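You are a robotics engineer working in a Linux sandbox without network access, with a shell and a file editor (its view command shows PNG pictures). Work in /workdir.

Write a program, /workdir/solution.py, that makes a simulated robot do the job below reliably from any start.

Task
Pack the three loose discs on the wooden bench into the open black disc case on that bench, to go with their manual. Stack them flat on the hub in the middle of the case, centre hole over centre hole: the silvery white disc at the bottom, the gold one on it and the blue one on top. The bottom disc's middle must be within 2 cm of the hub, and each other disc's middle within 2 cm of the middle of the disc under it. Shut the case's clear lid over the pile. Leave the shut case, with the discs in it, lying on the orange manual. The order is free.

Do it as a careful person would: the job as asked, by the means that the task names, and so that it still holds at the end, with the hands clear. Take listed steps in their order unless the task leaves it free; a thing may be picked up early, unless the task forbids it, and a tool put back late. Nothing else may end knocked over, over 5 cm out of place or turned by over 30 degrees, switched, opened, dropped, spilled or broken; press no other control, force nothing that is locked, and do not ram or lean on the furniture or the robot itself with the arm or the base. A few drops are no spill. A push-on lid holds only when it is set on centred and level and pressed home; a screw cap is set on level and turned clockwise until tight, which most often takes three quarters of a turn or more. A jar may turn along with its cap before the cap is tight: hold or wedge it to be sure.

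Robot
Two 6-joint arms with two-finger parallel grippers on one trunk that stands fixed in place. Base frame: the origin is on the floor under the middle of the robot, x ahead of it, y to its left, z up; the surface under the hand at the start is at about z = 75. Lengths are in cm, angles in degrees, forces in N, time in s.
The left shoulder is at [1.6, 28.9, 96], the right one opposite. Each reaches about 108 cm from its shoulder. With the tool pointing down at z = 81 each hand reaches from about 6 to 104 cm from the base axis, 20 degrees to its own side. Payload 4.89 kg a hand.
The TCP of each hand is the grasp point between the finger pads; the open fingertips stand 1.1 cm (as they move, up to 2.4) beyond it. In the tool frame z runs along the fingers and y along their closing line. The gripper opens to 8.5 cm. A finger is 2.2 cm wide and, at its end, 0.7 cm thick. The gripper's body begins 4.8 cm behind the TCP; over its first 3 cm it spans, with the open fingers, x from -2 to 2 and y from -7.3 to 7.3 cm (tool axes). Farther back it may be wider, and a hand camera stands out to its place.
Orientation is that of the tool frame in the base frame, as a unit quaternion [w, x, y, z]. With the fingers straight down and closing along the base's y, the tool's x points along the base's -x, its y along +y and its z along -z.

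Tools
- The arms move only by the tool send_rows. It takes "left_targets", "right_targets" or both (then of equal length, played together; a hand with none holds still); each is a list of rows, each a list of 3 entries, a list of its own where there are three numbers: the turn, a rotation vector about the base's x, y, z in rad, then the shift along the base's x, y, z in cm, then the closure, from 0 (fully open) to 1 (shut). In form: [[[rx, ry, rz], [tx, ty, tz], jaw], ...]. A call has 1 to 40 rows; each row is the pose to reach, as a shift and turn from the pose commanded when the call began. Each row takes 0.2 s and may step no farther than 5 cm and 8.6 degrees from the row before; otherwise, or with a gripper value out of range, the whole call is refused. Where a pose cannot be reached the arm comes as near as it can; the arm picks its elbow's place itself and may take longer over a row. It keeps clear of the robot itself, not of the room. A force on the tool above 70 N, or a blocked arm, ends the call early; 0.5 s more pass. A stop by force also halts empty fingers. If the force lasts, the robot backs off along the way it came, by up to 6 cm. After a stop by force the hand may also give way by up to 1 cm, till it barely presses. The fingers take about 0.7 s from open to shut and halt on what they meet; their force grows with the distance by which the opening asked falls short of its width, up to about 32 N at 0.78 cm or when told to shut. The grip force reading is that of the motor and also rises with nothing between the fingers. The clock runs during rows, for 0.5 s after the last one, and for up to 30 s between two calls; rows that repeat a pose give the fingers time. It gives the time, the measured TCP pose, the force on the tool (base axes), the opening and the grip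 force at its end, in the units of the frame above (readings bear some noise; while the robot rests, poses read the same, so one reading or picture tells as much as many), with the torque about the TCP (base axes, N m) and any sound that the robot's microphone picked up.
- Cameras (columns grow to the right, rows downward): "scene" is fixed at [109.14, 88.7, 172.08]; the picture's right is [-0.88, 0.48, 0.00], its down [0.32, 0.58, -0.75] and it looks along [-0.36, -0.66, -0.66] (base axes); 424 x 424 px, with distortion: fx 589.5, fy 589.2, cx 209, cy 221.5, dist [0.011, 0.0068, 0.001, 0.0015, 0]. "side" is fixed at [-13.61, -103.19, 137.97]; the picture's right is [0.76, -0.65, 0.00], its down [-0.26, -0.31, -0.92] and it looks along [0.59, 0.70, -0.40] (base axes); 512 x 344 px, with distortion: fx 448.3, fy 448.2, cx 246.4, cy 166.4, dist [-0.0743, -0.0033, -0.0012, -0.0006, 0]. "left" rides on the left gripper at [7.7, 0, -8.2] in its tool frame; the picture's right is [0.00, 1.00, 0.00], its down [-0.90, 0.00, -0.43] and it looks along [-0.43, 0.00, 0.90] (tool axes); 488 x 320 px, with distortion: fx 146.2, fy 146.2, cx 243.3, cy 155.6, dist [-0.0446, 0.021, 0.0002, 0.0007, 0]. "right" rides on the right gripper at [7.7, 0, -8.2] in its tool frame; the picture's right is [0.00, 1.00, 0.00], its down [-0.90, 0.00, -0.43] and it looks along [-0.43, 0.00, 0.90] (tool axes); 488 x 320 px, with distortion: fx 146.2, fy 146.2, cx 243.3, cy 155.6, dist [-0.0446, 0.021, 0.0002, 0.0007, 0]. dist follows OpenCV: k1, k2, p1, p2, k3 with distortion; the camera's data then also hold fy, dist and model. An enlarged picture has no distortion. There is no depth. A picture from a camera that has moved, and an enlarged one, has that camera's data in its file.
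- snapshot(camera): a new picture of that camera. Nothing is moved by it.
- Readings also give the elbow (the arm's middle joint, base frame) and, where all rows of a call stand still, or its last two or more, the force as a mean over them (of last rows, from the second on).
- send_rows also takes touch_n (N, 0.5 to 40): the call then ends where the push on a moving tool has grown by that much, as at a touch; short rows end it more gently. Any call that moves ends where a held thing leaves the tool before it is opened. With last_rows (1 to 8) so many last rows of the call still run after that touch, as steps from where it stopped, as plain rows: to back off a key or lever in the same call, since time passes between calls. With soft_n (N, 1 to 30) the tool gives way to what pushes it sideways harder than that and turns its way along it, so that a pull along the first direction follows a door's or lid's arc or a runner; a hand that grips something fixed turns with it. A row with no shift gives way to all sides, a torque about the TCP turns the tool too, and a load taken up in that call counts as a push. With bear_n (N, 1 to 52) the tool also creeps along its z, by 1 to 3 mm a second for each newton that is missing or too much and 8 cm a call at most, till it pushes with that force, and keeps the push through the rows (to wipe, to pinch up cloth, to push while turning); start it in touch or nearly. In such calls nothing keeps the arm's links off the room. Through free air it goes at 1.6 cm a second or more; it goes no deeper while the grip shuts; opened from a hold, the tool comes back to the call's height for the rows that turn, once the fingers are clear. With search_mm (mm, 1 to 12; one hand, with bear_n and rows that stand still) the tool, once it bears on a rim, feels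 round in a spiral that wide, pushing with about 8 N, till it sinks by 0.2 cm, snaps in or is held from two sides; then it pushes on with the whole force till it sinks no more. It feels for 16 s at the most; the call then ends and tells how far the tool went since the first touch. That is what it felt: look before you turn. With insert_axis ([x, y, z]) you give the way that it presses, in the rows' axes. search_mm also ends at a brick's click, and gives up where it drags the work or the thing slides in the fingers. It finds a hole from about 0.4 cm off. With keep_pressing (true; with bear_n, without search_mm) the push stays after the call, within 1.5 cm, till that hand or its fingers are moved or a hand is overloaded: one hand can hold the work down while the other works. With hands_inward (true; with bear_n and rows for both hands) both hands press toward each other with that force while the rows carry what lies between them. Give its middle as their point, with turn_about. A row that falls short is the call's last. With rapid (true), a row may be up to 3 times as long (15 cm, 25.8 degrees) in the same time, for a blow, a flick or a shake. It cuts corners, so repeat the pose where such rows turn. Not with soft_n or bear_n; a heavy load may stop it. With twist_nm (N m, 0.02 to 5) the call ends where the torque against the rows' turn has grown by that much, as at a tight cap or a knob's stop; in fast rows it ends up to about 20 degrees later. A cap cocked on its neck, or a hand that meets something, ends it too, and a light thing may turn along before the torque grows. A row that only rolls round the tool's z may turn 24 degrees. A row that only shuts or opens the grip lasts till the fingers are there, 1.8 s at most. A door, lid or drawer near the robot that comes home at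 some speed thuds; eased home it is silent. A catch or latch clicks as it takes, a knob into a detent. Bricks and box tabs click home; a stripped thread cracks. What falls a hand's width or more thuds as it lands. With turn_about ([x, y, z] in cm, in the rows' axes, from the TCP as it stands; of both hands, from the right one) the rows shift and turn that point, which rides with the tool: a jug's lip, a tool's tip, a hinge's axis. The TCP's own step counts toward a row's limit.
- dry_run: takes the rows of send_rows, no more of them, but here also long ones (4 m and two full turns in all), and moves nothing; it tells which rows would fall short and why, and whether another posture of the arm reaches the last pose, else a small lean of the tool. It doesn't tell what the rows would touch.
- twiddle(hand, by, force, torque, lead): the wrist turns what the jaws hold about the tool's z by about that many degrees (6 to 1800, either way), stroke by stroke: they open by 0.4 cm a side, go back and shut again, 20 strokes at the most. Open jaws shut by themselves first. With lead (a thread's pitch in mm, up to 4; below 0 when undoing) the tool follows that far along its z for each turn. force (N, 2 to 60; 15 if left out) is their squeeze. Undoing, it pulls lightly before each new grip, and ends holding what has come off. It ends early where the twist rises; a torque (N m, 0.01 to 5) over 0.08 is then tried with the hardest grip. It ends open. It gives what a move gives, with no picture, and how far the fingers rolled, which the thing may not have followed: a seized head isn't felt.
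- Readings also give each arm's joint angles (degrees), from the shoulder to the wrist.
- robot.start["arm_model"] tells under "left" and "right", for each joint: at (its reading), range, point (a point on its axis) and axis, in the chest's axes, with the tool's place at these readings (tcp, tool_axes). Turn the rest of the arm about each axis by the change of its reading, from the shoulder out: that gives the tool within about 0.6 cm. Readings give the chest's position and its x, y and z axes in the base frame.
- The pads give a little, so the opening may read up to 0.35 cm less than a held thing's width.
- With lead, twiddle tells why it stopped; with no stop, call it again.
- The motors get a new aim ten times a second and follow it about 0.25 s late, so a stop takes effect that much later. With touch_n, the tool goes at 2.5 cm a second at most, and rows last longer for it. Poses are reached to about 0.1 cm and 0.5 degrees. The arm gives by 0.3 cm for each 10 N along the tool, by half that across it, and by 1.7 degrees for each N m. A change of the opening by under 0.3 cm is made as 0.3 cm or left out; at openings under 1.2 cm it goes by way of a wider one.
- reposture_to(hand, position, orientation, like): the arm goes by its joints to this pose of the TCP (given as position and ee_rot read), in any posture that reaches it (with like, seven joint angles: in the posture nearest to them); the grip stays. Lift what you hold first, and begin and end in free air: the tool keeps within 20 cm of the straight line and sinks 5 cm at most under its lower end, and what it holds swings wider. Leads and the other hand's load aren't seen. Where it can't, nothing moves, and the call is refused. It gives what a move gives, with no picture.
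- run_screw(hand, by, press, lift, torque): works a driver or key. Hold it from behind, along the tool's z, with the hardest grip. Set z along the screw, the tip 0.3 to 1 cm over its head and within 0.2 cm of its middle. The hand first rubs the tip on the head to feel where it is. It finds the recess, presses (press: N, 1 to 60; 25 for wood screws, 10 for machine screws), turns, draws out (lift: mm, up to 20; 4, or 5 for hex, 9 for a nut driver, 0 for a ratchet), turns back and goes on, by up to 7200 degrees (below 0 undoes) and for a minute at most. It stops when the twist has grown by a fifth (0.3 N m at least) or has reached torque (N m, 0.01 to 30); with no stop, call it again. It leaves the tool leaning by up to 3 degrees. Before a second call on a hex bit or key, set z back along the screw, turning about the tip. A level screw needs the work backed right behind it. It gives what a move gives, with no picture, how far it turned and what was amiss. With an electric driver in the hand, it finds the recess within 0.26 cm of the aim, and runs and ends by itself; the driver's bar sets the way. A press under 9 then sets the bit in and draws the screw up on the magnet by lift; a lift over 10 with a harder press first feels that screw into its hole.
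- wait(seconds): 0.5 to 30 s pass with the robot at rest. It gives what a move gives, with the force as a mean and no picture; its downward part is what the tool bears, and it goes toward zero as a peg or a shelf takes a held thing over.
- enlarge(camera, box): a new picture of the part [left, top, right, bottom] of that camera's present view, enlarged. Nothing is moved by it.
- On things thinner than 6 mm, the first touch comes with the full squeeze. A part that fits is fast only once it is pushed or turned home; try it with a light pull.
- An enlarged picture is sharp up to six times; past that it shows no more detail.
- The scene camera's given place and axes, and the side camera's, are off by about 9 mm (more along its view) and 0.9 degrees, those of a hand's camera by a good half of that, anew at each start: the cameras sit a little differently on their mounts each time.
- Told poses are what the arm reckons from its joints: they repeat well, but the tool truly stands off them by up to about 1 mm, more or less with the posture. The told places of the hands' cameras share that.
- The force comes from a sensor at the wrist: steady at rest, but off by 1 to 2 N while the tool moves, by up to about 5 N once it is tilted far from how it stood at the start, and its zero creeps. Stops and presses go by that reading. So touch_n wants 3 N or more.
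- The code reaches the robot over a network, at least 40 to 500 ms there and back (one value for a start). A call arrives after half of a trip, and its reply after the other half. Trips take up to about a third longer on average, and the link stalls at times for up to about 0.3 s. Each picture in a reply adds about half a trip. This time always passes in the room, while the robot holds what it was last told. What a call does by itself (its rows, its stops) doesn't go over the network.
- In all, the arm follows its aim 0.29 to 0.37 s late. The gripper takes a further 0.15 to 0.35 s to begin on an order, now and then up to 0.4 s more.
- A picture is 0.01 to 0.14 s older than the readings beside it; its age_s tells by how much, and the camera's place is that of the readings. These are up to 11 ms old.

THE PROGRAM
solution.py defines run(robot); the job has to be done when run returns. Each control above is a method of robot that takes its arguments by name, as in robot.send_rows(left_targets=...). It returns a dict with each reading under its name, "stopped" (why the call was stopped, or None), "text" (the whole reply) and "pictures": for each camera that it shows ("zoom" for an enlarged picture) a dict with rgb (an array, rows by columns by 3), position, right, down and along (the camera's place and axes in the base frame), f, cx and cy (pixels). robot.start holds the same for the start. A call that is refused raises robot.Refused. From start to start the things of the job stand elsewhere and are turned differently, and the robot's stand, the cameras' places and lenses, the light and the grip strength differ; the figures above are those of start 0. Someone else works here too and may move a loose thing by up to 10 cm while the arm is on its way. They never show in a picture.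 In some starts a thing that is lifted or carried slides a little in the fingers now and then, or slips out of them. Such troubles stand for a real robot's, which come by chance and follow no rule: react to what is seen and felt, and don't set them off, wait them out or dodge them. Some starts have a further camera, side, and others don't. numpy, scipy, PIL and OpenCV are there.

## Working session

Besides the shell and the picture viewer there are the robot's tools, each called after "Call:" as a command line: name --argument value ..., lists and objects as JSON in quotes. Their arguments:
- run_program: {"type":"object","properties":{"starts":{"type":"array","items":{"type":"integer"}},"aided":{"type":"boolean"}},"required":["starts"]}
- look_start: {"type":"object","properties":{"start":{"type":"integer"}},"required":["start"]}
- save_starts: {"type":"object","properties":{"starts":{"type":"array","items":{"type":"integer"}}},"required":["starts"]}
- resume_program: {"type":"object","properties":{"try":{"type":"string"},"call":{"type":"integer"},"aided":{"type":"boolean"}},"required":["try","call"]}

Start 0 reads:
time: 0.0
left_position: [54.88, 11.59, 104.35]
left_ee_rot: [0.0, 0.0, 1.0, 0.0]
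left_wrist_force: [0.0, 0.0, 0.0]
left_moment: [0.0, 0.0, 0.0]
left_width: 8.53
left_grip_force: 0.1
left_joint angles: [18.4, 10.7, 0.0, 92.9, 103.6, 90.0, 18.4]
left_elbow: [13.28, 38.79, 137.8]
right_position: [57.13, -29.62, 109.72]
right_ee_rot: [-0.002, -0.002, 1.0, 0.0]
right_wrist_force: [0.0, 0.0, 0.0]
right_moment: [0.0, 0.0, 0.0]
right_width: 8.53
right_grip_force: 0.1
right_joint angles: [-1.1, 2.7, 0.0, 93.8, 96.4, 90.0, -1.3]
right_elbow: [7.99, -41.31, 138.48]
chest position: [-0.01, -0.03, 95.99]
chest axes: [[1.0, -0.0002, 0.0], [0.0002, 1.0, 0.0], [0.0, 0.0, 1.0]]
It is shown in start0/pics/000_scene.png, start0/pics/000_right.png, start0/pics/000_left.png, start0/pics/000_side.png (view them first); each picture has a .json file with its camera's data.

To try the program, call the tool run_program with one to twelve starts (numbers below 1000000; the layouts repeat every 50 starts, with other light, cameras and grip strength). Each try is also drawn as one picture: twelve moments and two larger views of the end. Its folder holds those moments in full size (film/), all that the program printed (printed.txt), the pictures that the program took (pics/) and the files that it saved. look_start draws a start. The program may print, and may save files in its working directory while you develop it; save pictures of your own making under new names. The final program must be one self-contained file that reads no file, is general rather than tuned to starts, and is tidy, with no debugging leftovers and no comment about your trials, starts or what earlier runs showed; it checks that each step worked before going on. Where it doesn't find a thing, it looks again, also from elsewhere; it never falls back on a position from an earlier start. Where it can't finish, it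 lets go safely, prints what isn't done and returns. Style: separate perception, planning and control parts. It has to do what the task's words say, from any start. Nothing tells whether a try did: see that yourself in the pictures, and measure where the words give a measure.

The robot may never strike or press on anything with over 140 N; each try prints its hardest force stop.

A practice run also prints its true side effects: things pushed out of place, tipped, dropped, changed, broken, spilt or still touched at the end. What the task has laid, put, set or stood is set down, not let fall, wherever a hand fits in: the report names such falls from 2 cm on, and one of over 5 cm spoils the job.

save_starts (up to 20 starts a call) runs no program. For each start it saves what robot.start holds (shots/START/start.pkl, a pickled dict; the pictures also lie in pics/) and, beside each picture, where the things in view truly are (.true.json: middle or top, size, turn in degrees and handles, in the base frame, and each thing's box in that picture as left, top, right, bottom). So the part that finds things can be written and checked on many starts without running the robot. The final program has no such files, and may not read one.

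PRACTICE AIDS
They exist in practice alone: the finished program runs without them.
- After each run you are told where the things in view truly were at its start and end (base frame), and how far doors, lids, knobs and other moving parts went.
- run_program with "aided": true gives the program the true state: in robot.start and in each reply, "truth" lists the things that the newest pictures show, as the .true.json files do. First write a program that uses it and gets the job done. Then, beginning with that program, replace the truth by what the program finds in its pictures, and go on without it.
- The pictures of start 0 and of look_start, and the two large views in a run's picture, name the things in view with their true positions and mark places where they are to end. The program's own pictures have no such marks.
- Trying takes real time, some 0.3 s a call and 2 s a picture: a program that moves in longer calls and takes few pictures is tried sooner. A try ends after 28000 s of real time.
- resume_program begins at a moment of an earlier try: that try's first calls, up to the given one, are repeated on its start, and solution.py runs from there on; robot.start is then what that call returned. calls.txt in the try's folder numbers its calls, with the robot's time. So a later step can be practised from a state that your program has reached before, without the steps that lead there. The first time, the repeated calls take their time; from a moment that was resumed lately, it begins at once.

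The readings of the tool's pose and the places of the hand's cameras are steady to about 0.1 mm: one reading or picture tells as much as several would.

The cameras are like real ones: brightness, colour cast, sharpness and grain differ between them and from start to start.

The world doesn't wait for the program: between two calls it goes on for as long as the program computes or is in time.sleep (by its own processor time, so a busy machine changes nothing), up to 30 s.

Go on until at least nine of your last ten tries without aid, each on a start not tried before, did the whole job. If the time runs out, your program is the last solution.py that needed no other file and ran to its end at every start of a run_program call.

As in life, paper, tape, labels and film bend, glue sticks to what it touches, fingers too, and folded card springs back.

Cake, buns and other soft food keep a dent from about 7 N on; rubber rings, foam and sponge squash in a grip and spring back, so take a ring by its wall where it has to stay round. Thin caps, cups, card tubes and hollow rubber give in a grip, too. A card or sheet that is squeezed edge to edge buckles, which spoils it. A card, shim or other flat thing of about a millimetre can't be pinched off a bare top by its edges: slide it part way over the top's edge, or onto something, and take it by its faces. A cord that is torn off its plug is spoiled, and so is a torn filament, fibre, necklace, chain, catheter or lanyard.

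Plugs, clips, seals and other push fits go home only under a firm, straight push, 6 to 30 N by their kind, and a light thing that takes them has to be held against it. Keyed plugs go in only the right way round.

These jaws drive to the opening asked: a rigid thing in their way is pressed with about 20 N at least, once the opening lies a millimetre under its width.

```bash
cd /workdir; ls -laR . | head -50; cat start0/pics/*.json | head -150; nproc; free -g; python3 -c "import cv2, scipy, numpy; print(cv2.__version__, scipy.__version__, numpy.__version__)"; pip list 2>/dev/null
```

```text
.:
total 16
drwxr-xr-x  4 agent agent 4096 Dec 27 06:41 .
drwxr-xr-x 22 root  root  4096 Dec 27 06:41 ..
drwxr-xr-x  2 agent agent 4096 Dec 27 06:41 pics
drwxr-xr-x  3 agent agent 4096 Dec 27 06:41 start0

./pics:
total 8
drwxr-xr-x 2 agent agent 4096 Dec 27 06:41 .
drwxr-xr-x 4 agent agent 4096 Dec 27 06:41 ..

./start0:
total 12
drwxr-xr-x 3 agent agent 4096 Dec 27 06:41 .
drwxr-xr-x 4 agent agent 4096 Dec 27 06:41 ..
drwxr-xr-x 2 agent agent 4096 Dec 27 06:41 pics

./start0/pics:
total 1036
drwxr-xr-x 2 agent agent   4096 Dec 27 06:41 .
drwxr-xr-x 3 agent agent   4096 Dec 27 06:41 ..
-rw-r--r-- 1 agent agent    269 Jan  1  1970 000_left.json
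-rw-r--r-- 1 agent agent 248398 Jan  1  1970 000_left.png
-rw-r--r-- 1 agent agent    270 Jan  1  1970 000_right.json
-rw-r--r-- 1 agent agent 215007 Jan  1  1970 000_right.png
-rw-r--r-- 1 agent agent    270 Jan  1  1970 000_scene.json
-rw-r--r-- 1 agent agent 299773 Jan  1  1970 000_scene.png
-rw-r--r-- 1 agent agent    279 Jan  1  1970 000_side.json
-rw-r--r-- 1 agent agent 262624 Jan  1  1970 000_side.png
{"position": [47.19, 11.58, 112.47], "right": [-0.001, 1.0, -0.0001], "down": [0.9025, 0.001, 0.4306], "along": [0.4306, 0.0003, -0.9025], "f": 146.2, "cx": 243.3, "cy": 155.6, "fy": 146.2, "dist": [-0.0446, 0.021, 0.0002, 0.0007, 0], "model": "radial", "age_s": 0.027}{"position": [49.46, -29.58, 117.94], "right": [-0.0029, 1.0, -0.0004], "down": [0.904, 0.0028, 0.4274], "along": [0.4274, 0.0008, -0.904], "f": 146.2, "cx": 243.3, "cy": 155.6, "fy": 146.2, "dist": [-0.0446, 0.021, 0.0002, 0.0007, 0], "model": "radial", "age_s": 0.043}{"position": [109.14, 88.7, 172.08], "right": [-0.8759, 0.4826, 0.0], "down": [0.3195, 0.5799, -0.7495], "along": [-0.3617, -0.6564, -0.662], "f": 589.5, "cx": 209.0, "cy": 221.5, "fy": 589.2, "dist": [0.011, 0.0068, 0.001, 0.0015, 0], "model": "radial", "age_s": 0.127}{"position": [-13.61, -103.19, 137.97], "right": [0.7605, -0.6493, 0.0], "down": [-0.2605, -0.3051, -0.916], "along": [0.5948, 0.6966, -0.4012], "f": 448.3, "cx": 246.4, "cy": 166.4, "fy": 448.2, "dist": [-0.0743, -0.0033, -0.0012, -0.0006, 0], "model": "radial", "age_s": 0.099}2
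               total        used        free      shared  buff/cache   available
Mem:               3           0           3           0           0           3
Swap:              0           0           0
4.12.0 1.16.1 2.3.5
```

View /workdir/start0/pics/000_scene.png

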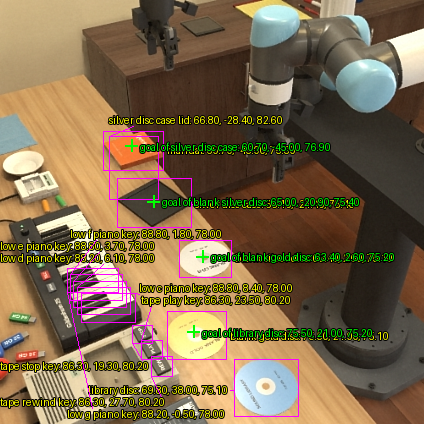

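View /workdir/start0/pics/000_right.png

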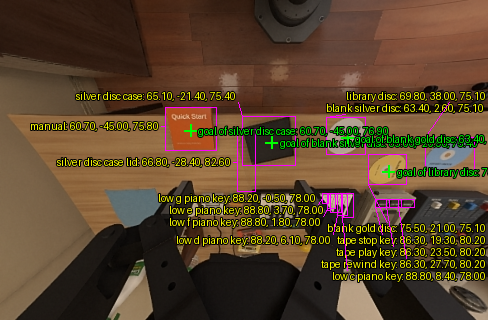

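View /workdir/start0/pics/000_left.png

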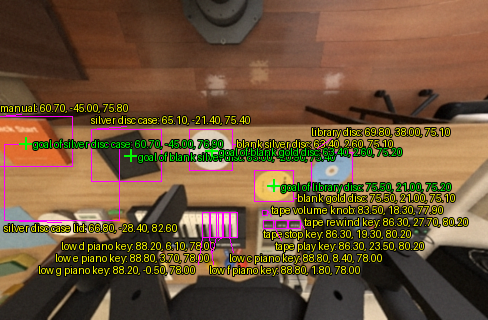

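View /workdir/start0/pics/000_side.png

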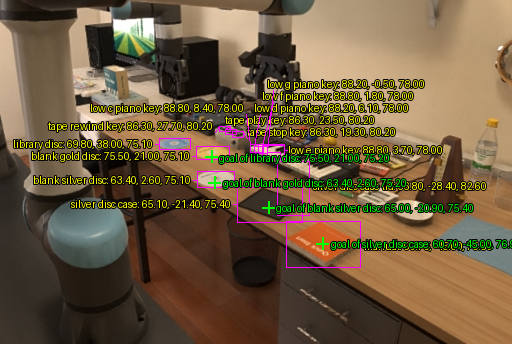

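Call:
save_starts --starts '[0,1,2,3,4,5,6,7,8,9,10,11,12,13,14,15,16,17,18,19]'

```text
shots/0: start.pkl, pics/000_scene.true.json, pics/000_right.true.json, pics/000_left.true.json, pics/000_side.true.json
shots/1: start.pkl, pics/000_scene.true.json, pics/000_right.true.json, pics/000_left.true.json, pics/000_side.true.json
shots/2: start.pkl, pics/000_scene.true.json, pics/000_right.true.json, pics/000_left.true.json, pics/000_side.true.json
shots/3: start.pkl, pics/000_scene.true.json, pics/000_right.true.json, pics/000_left.true.json, pics/000_side.true.json
shots/4: start.pkl, pics/000_scene.true.json, pics/000_right.true.json, pics/000_left.true.json, pics/000_side.true.json
shots/5: start.pkl, pics/000_scene.true.json, pics/000_right.true.json, pics/000_left.true.json, pics/000_side.true.json
shots/6: start.pkl, pics/000_scene.true.json, pics/000_right.true.json, pics/000_left.true.json, pics/000_side.true.json
shots/7: start.pkl, pics/000_scene.true.json, pics/000_right.true.json, pics/000_left.true.json, pics/000_side.true.json
shots/8: start.pkl, pics/000_scene.true.json, pics/000_right.true.json, pics/000_left.true.json, pics/000_side.true.json
shots/9: start.pkl, pics/000_scene.true.json, pics/000_right.true.json, pics/000_left.true.json, pics/000_side.true.json
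shots/10: start.pkl, pics/000_scene.true.json, pics/000_right.true.json, pics/000_left.true.json, pics/000_side.true.json
shots/11: start.pkl, pics/000_scene.true.json, pics/000_right.true.json, pics/000_left.true.json, pics/000_side.true.json
shots/12: start.pkl, pics/000_scene.true.json, pics/000_right.true.json, pics/000_left.true.json, pics/000_side.true.json
shots/13: start.pkl, pics/000_scene.true.json, pics/000_right.true.json, pics/000_left.true.json, pics/000_side.true.json
shots/14: start.pkl, pics/000_scene.true.json, pics/000_right.true.json, pics/000_left.true.json, pics/000_side.true.json
shots/15: start.pkl, pics/000_scene.true.json, pics/000_right.true.json, pics/000_left.true.json, pics/000_side.true.json
shots/16: start.pkl, pics/000_scene.true.json, pics/000_right.true.json, pics/000_left.true.json, pics/000_side.true.json
shots/17: start.pkl, pics/000_scene.true.json, pics/000_right.true.json, pics/000_left.true.json, pics/000_side.true.json
shots/18: start.pkl, pics/000_scene.true.json, pics/000_right.true.json, pics/000_left.true.json, pics/000_side.true.json
shots/19: start.pkl, pics/000_scene.true.json, pics/000_right.true.json, pics/000_left.true.json, pics/000_side.true.json
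```

```bash
cd /workdir; ls shots/0 shots/0/pics; cat shots/0/pics/000_scene.true.json; echo; python3 -c "
import pickle
s=pickle.load(open('shots/0/start.pkl','rb'))
for k,v in s.items():
    if k=='pictures':
        for c,p in v.items(): print(c,{a:(b if a!='rgb' else b.shape) for a,b in p.items()})
    else: print(k,repr(v))
"
```

```text
shots/0:
pics
start.pkl

shots/0/pics:
000_left.json
000_left.png
000_left.true.json
000_right.json
000_right.png
000_right.true.json
000_scene.json
000_scene.png
000_scene.true.json
000_side.json
000_side.png
000_side.true.json
{"time_s": 0.0, "things": [{"name": "blank silver disc", "centre": [63.4, 2.6, 75.1], "size": [12.0, 12.0, 0.1], "yaw": -3.0, "tilt": 0, "foot_top_z": [75.0, 75.1], "box": [179, 240, 231, 277]}, {"name": "silver disc case", "top": [65.0, -20.9, 75.4], "size": [12.2, 12.2], "yaw": 109.0}, {"name": "blank gold disc", "centre": [75.5, 21.0, 75.1], "size": [12.0, 12.0, 0.1], "yaw": 2.0, "tilt": 0, "foot_top_z": [75.0, 75.1], "box": [167, 311, 226, 359]}, {"name": "library disc", "centre": [69.8, 38.0, 75.1], "size": [12.0, 12.0, 0.1], "yaw": -93.0, "tilt": 0, "foot_top_z": [75.0, 75.1], "box": [234, 359, 298, 416]}, {"name": "silver disc case lid", "centre": [66.8, -28.4, 82.6], "handles": [[67.1, -29.5, 89.0]], "moves": "turns", "axis": [0.97, 0.24, 0.0], "pivot": [66.6, -27.2, 75.9], "now": 100.0, "shut_open": [0.0, 120.0], "box": [109, 136, 158, 199]}, {"name": "silver disc case", "centre": [65.1, -21.4, 75.4], "size": [14.2, 12.9, 0.8], "yaw": 104.0, "tilt": 0, "foot_top_z": [75.0, 75.8], "box": [117, 178, 191, 227]}, {"name": "manual", "centre": [60.7, -45.0, 75.8], "size": [12.8, 1.6, 12.6], "yaw": -90.0, "tilt": 90, "foot_top_z": [75.0, 76.6], "box": [103, 131, 163, 170]}, {"name": "tape volume knob", "centre":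 [83.5, 18.3, 77.9], "handles": [[83.4, 18.3, 77.9]], "moves": "turns", "axis": [1.0, 0.0, 0.0], "pivot": [84.0, 18.3, 77.9], "now": 135.0, "shut_open": [0.0, 270.0]}, {"name": "tape stop key", "centre": [86.3, 19.3, 80.2], "handles": [[86.3, 19.3, 80.6]], "moves": "slides", "axis": [0.0, 0.0, -1.0], "now": -0.0, "shut_open": [0.0, 0.4], "box": [132, 325, 152, 343]}, {"name": "tape play key", "centre": [86.3, 23.5, 80.2], "handles": [[86.3, 23.5, 80.6]], "moves": "slides", "axis": [0.0, 0.0, -1.0], "now": -0.0, "shut_open": [0.0, 0.4], "box": [141, 340, 162, 359]}, {"name": "tape rewind key", "centre": [86.3, 27.7, 80.2], "handles": [[86.3, 27.7, 80.6]], "moves": "slides", "axis": [0.0, 0.0, -1.0], "now": -0.0, "shut_open": [0.0, 0.4], "box": [151, 356, 172, 376]}, {"name": "low d piano key", "centre": [88.2, 6.1, 78.0], "handles": [[85.5, 6.1, 78.6]], "moves": "turns", "axis": [0.0, -1.0, 0.0], "pivot": [98.0, 6.1, 77.9], "now": -0.0, "shut_open": [0.0, 4.0], "box": [77, 287, 130, 314]}, {"name": "low c piano key", "centre": [88.8, 8.4, 78.0], "handles": [[85.5, 8.2, 78.6]], "moves": "turns", "axis": [0.0, -1.0, 0.0], "pivot": [98.0, 8.2, 77.9], "now": -0.0, "shut_open": [0.0, 4.0], "box": [81, 293, 135, 322]}, {"name": "low e piano key", "centre": [88.8, 3.7, 78.0], "handles": [[85.5, 3.9, 78.6]], "moves": "turns", "axis": [0.0, -1.0, 0.0], "pivot": [98.0, 3.9, 77.9], "now": -0.0, "shut_open": [0.0, 4.0], "box": [73, 281, 126, 307]}, {"name": "low f piano key", "centre": [88.8, 1.8, 78.0], "handles": [[85.5, 1.7, 78.6]], "moves": "turns", "axis": [0.0, -1.0, 0.0], "pivot": [98.0, 1.7, 77.9], "now": -0.0, "shut_open": [0.0, 4.0], "box": [70, 274, 122, 300]}, {"name": "low g piano key", "centre": [88.2, -0.5, 78.0], "handles": [[85.5, -0.5, 78.6]], "moves": "turns", "axis":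 [0.0, -1.0, 0.0], "pivot": [98.0, -0.5, 77.9], "now": -0.0, "shut_open": [0.0, 4.0], "box": [67, 268, 118, 292]}]}
stopped None
text 'time: 0.0\nleft_position: [54.88, 11.59, 104.35]\nleft_ee_rot: [0.0, 0.0, 1.0, 0.0]\nleft_wrist_force: [0.0, 0.0, 0.0]\nleft_moment: [0.0, 0.0, 0.0]\nleft_width: 8.53\nleft_grip_force: 0.1\nleft_joint angles: [18.4, 10.7, 0.0, 92.9, 103.6, 90.0, 18.4]\nleft_elbow: [13.28, 38.79, 137.8]\nright_position: [57.13, -29.62, 109.72]\nright_ee_rot: [-0.002, -0.002, 1.0, 0.0]\nright_wrist_force: [0.0, 0.0, 0.0]\nright_moment: [0.0, 0.0, 0.0]\nright_width: 8.53\nright_grip_force: 0.1\nright_joint angles: [-1.1, 2.7, 0.0, 93.8, 96.4, 90.0, -1.3]\nright_elbow: [7.99, -41.31, 138.48]\nchest position: [-0.01, -0.03, 95.99]\nchest axes: [[1.0, -0.0002, 0.0], [0.0002, 1.0, 0.0], [0.0, 0.0, 1.0]]'
time 0.0
left_position [54.88, 11.59, 104.35]
left_ee_rot [0.0, 0.0, 1.0, 0.0]
left_wrist_force [0.0, 0.0, 0.0]
left_moment [0.0, 0.0, 0.0]
left_width 8.53
left_grip_force 0.1
left_joint angles [18.4, 10.7, 0.0, 92.9, 103.6, 90.0, 18.4]
left_elbow [13.28, 38.79, 137.8]
right_position [57.13, -29.62, 109.72]
right_ee_rot [-0.002, -0.002, 1.0, 0.0]
right_wrist_force [0.0, 0.0, 0.0]
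right_moment [0.0, 0.0, 0.0]
right_width 8.53
right_grip_force 0.1
right_joint angles [-1.1, 2.7, 0.0, 93.8, 96.4, 90.0, -1.3]
right_elbow [7.99, -41.31, 138.48]
chest position [-0.01, -0.03, 95.99]
chest axes [[1.0, -0.0002, 0.0], [0.0002, 1.0, 0.0], [0.0, 0.0, 1.0]]
scene {'position': array([109.14,  88.7 , 172.08]), 'right': array([-0.8759,  0.4826,  0.    ]), 'down': array([ 0.3195,  0.5799, -0.7495]), 'along': array([-0.3617, -0.6564, -0.662 ]), 'f': 589.5, 'cx': 209.0, 'cy': 221.5, 'fy': 589.2, 'dist': array([0.011 , 0.0068, 0.001 , 0.0015, 0.    ]), 'model': 'radial', 'age_s': 0.127, 'rgb': (424, 424, 3)}
right {'position': array([ 49.46, -29.58, 117.94]), 'right': array([-2.9e-03,  1.0e+00, -4.0e-04]), 'down': array([0.904 , 0.0028, 0.4274]), 'along': array([ 4.274e-01,  8.000e-04, -9.040e-01]), 'f': 146.2, 'cx': 243.3, 'cy': 155.6, 'fy': 146.2, 'dist': array([-0.0446,  0.021 ,  0.0002,  0.0007,  0.    ]), 'model': 'radial', 'age_s': 0.043, 'rgb': (320, 488, 3)}
left {'position': array([ 47.19,  11.58, 112.47]), 'right': array([-1.e-03,  1.e+00, -1.e-04]), 'down': array([0.9025, 0.001 , 0.4306]), 'along': array([ 4.306e-01,  3.000e-04, -9.025e-01]), 'f': 146.2, 'cx': 243.3, 'cy': 155.6, 'fy': 146.2, 'dist': array([-0.0446,  0.021 ,  0.0002,  0.0007,  0.    ]), 'model': 'radial', 'age_s': 0.027, 'rgb': (320, 488, 3)}
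side {'position': array([ -13.61, -103.19,  137.97]), 'right': array([ 0.7605, -0.6493,  0.    ]), 'down': array([-0.2605, -0.3051, -0.916 ]), 'along': array([ 0.5948,  0.6966, -0.4012]), 'f': 448.3, 'cx': 246.4, 'cy': 166.4, 'fy': 448.2, 'dist': array([-0.0743, -0.0033, -0.0012, -0.0006,  0.    ]), 'model': 'radial', 'age_s': 0.099, 'rgb': (344, 512, 3)}
arm_model {'left': {'at': [18.41, 10.68, 0.0, 92.93, 103.61, 89.96, 18.45], 'range': [[-170.0, 170.0], [-95.0, 112.0], [0.0, 0.0], [2.0, 164.0], [-66.0, 273.0], [-170.0, 170.0], [-175.0, 175.0]], 'point': [[6.0, 42.0, 0.0], [1.64, 28.91, 0.0], [1.64, 28.91, 0.0], [13.25, 38.85, 41.76], [49.4, 26.82, 32.54], [45.39, 14.77, 32.54], [54.88, 11.6, 22.55]], 'axis': [[0.0, 0.0, -1.0], [0.3158, 0.9488, 0.0], [0.0, 0.0, 0.0], [0.3158, 0.9488, 0.0], [-0.3158, -0.9488, 0.0], [0.9488, -0.3158, 0.0001], [0.0001, 0.0006, 1.0]], 'slides': [False, False, False, False, False, False, False], 'tcp': [54.87, 11.59, 8.34], 'tool_axes': [[-1.0, -0.0007, 0.0001], [-0.0007, 1.0, -0.0006], [-0.0001, -0.0006, -1.0]]}, 'right': {'at': [-1.1, 2.72, 0.0, 93.84, 96.35, 90.04, -1.27], 'range': [[-170.0, 170.0], [-95.0, 112.0], [0.0, 0.0], [2.0, 164.0], [-66.0, 273.0], [-170.0, 170.0], [-175.0, 175.0]], 'point': [[6.0, -42.0, 0.0], [6.27, -28.2, 0.0], [6.27, -28.2, 0.0], [8.03, -41.34, 42.45], [46.97, -42.09, 37.97], [47.21, -29.39, 37.97], [57.17, -29.59, 27.93]], 'axis': [[0.0, 0.0, 1.0], [0.0192, 0.9998, 0.0], [0.0, 0.0, 0.0], [0.0192, 0.9998, 0.0], [-0.0192, -0.9998, 0.0], [-0.9998, 0.0192, 0.0037], [-0.0037, -0.0007, -1.0]], 'slides': [False, False, False, False, False, False, False], 'tcp': [57.12, -29.6, 13.73], 'tool_axes': [[-1.0, -0.0029, 0.0037], [-0.0029, 1.0, -0.0007], [-0.0037, -0.0007, -1.0]]}}
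```

Call:
save_starts --starts '[20,21,22,23,24,25,26,27,28,29,30,31,32,33,34,35,36,37,38,39]'

```text
shots/20: start.pkl, pics/000_scene.true.json, pics/000_right.true.json, pics/000_left.true.json, pics/000_side.true.json
shots/21: start.pkl, pics/000_scene.true.json, pics/000_right.true.json, pics/000_left.true.json, pics/000_side.true.json
shots/22: start.pkl, pics/000_scene.true.json, pics/000_right.true.json, pics/000_left.true.json, pics/000_side.true.json
shots/23: start.pkl, pics/000_scene.true.json, pics/000_right.true.json, pics/000_left.true.json, pics/000_side.true.json
shots/24: start.pkl, pics/000_scene.true.json, pics/000_right.true.json, pics/000_left.true.json, pics/000_side.true.json
shots/25: start.pkl, pics/000_scene.true.json, pics/000_right.true.json, pics/000_left.true.json, pics/000_side.true.json
shots/26: start.pkl, pics/000_scene.true.json, pics/000_right.true.json, pics/000_left.true.json, pics/000_side.true.json
shots/27: start.pkl, pics/000_scene.true.json, pics/000_right.true.json, pics/000_left.true.json, pics/000_side.true.json
shots/28: start.pkl, pics/000_scene.true.json, pics/000_right.true.json, pics/000_left.true.json, pics/000_side.true.json
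shots/29: start.pkl, pics/000_scene.true.json, pics/000_right.true.json, pics/000_left.true.json, pics/000_side.true.json
shots/30: start.pkl, pics/000_scene.true.json, pics/000_right.true.json, pics/000_left.true.json, pics/000_side.true.json
shots/31: start.pkl, pics/000_scene.true.json, pics/000_right.true.json, pics/000_left.true.json, pics/000_side.true.json
shots/32: start.pkl, pics/000_scene.true.json, pics/000_right.true.json, pics/000_left.true.json, pics/000_side.true.json
shots/33: start.pkl, pics/000_scene.true.json, pics/000_right.true.json, pics/000_left.true.json, pics/000_side.true.json
shots/34: start.pkl, pics/000_scene.true.json, pics/000_right.true.json, pics/000_left.true.json, pics/000_side.true.json
shots/35: start.pkl, pics/000_scene.true.json, pics/000_right.true.json, pics/000_left.true.json, pics/000_side.true.json
shots/36: start.pkl, pics/000_scene.true.json, pics/000_right.true.json, pics/000_left.true.json, pics/000_side.true.json
shots/37: start.pkl, pics/000_scene.true.json, pics/000_right.true.json, pics/000_left.true.json, pics/000_side.true.json
shots/38: start.pkl, pics/000_scene.true.json, pics/000_right.true.json, pics/000_left.true.json, pics/000_side.true.json
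shots/39: start.pkl, pics/000_scene.true.json, pics/000_right.true.json, pics/000_left.true.json, pics/000_side.true.json
```

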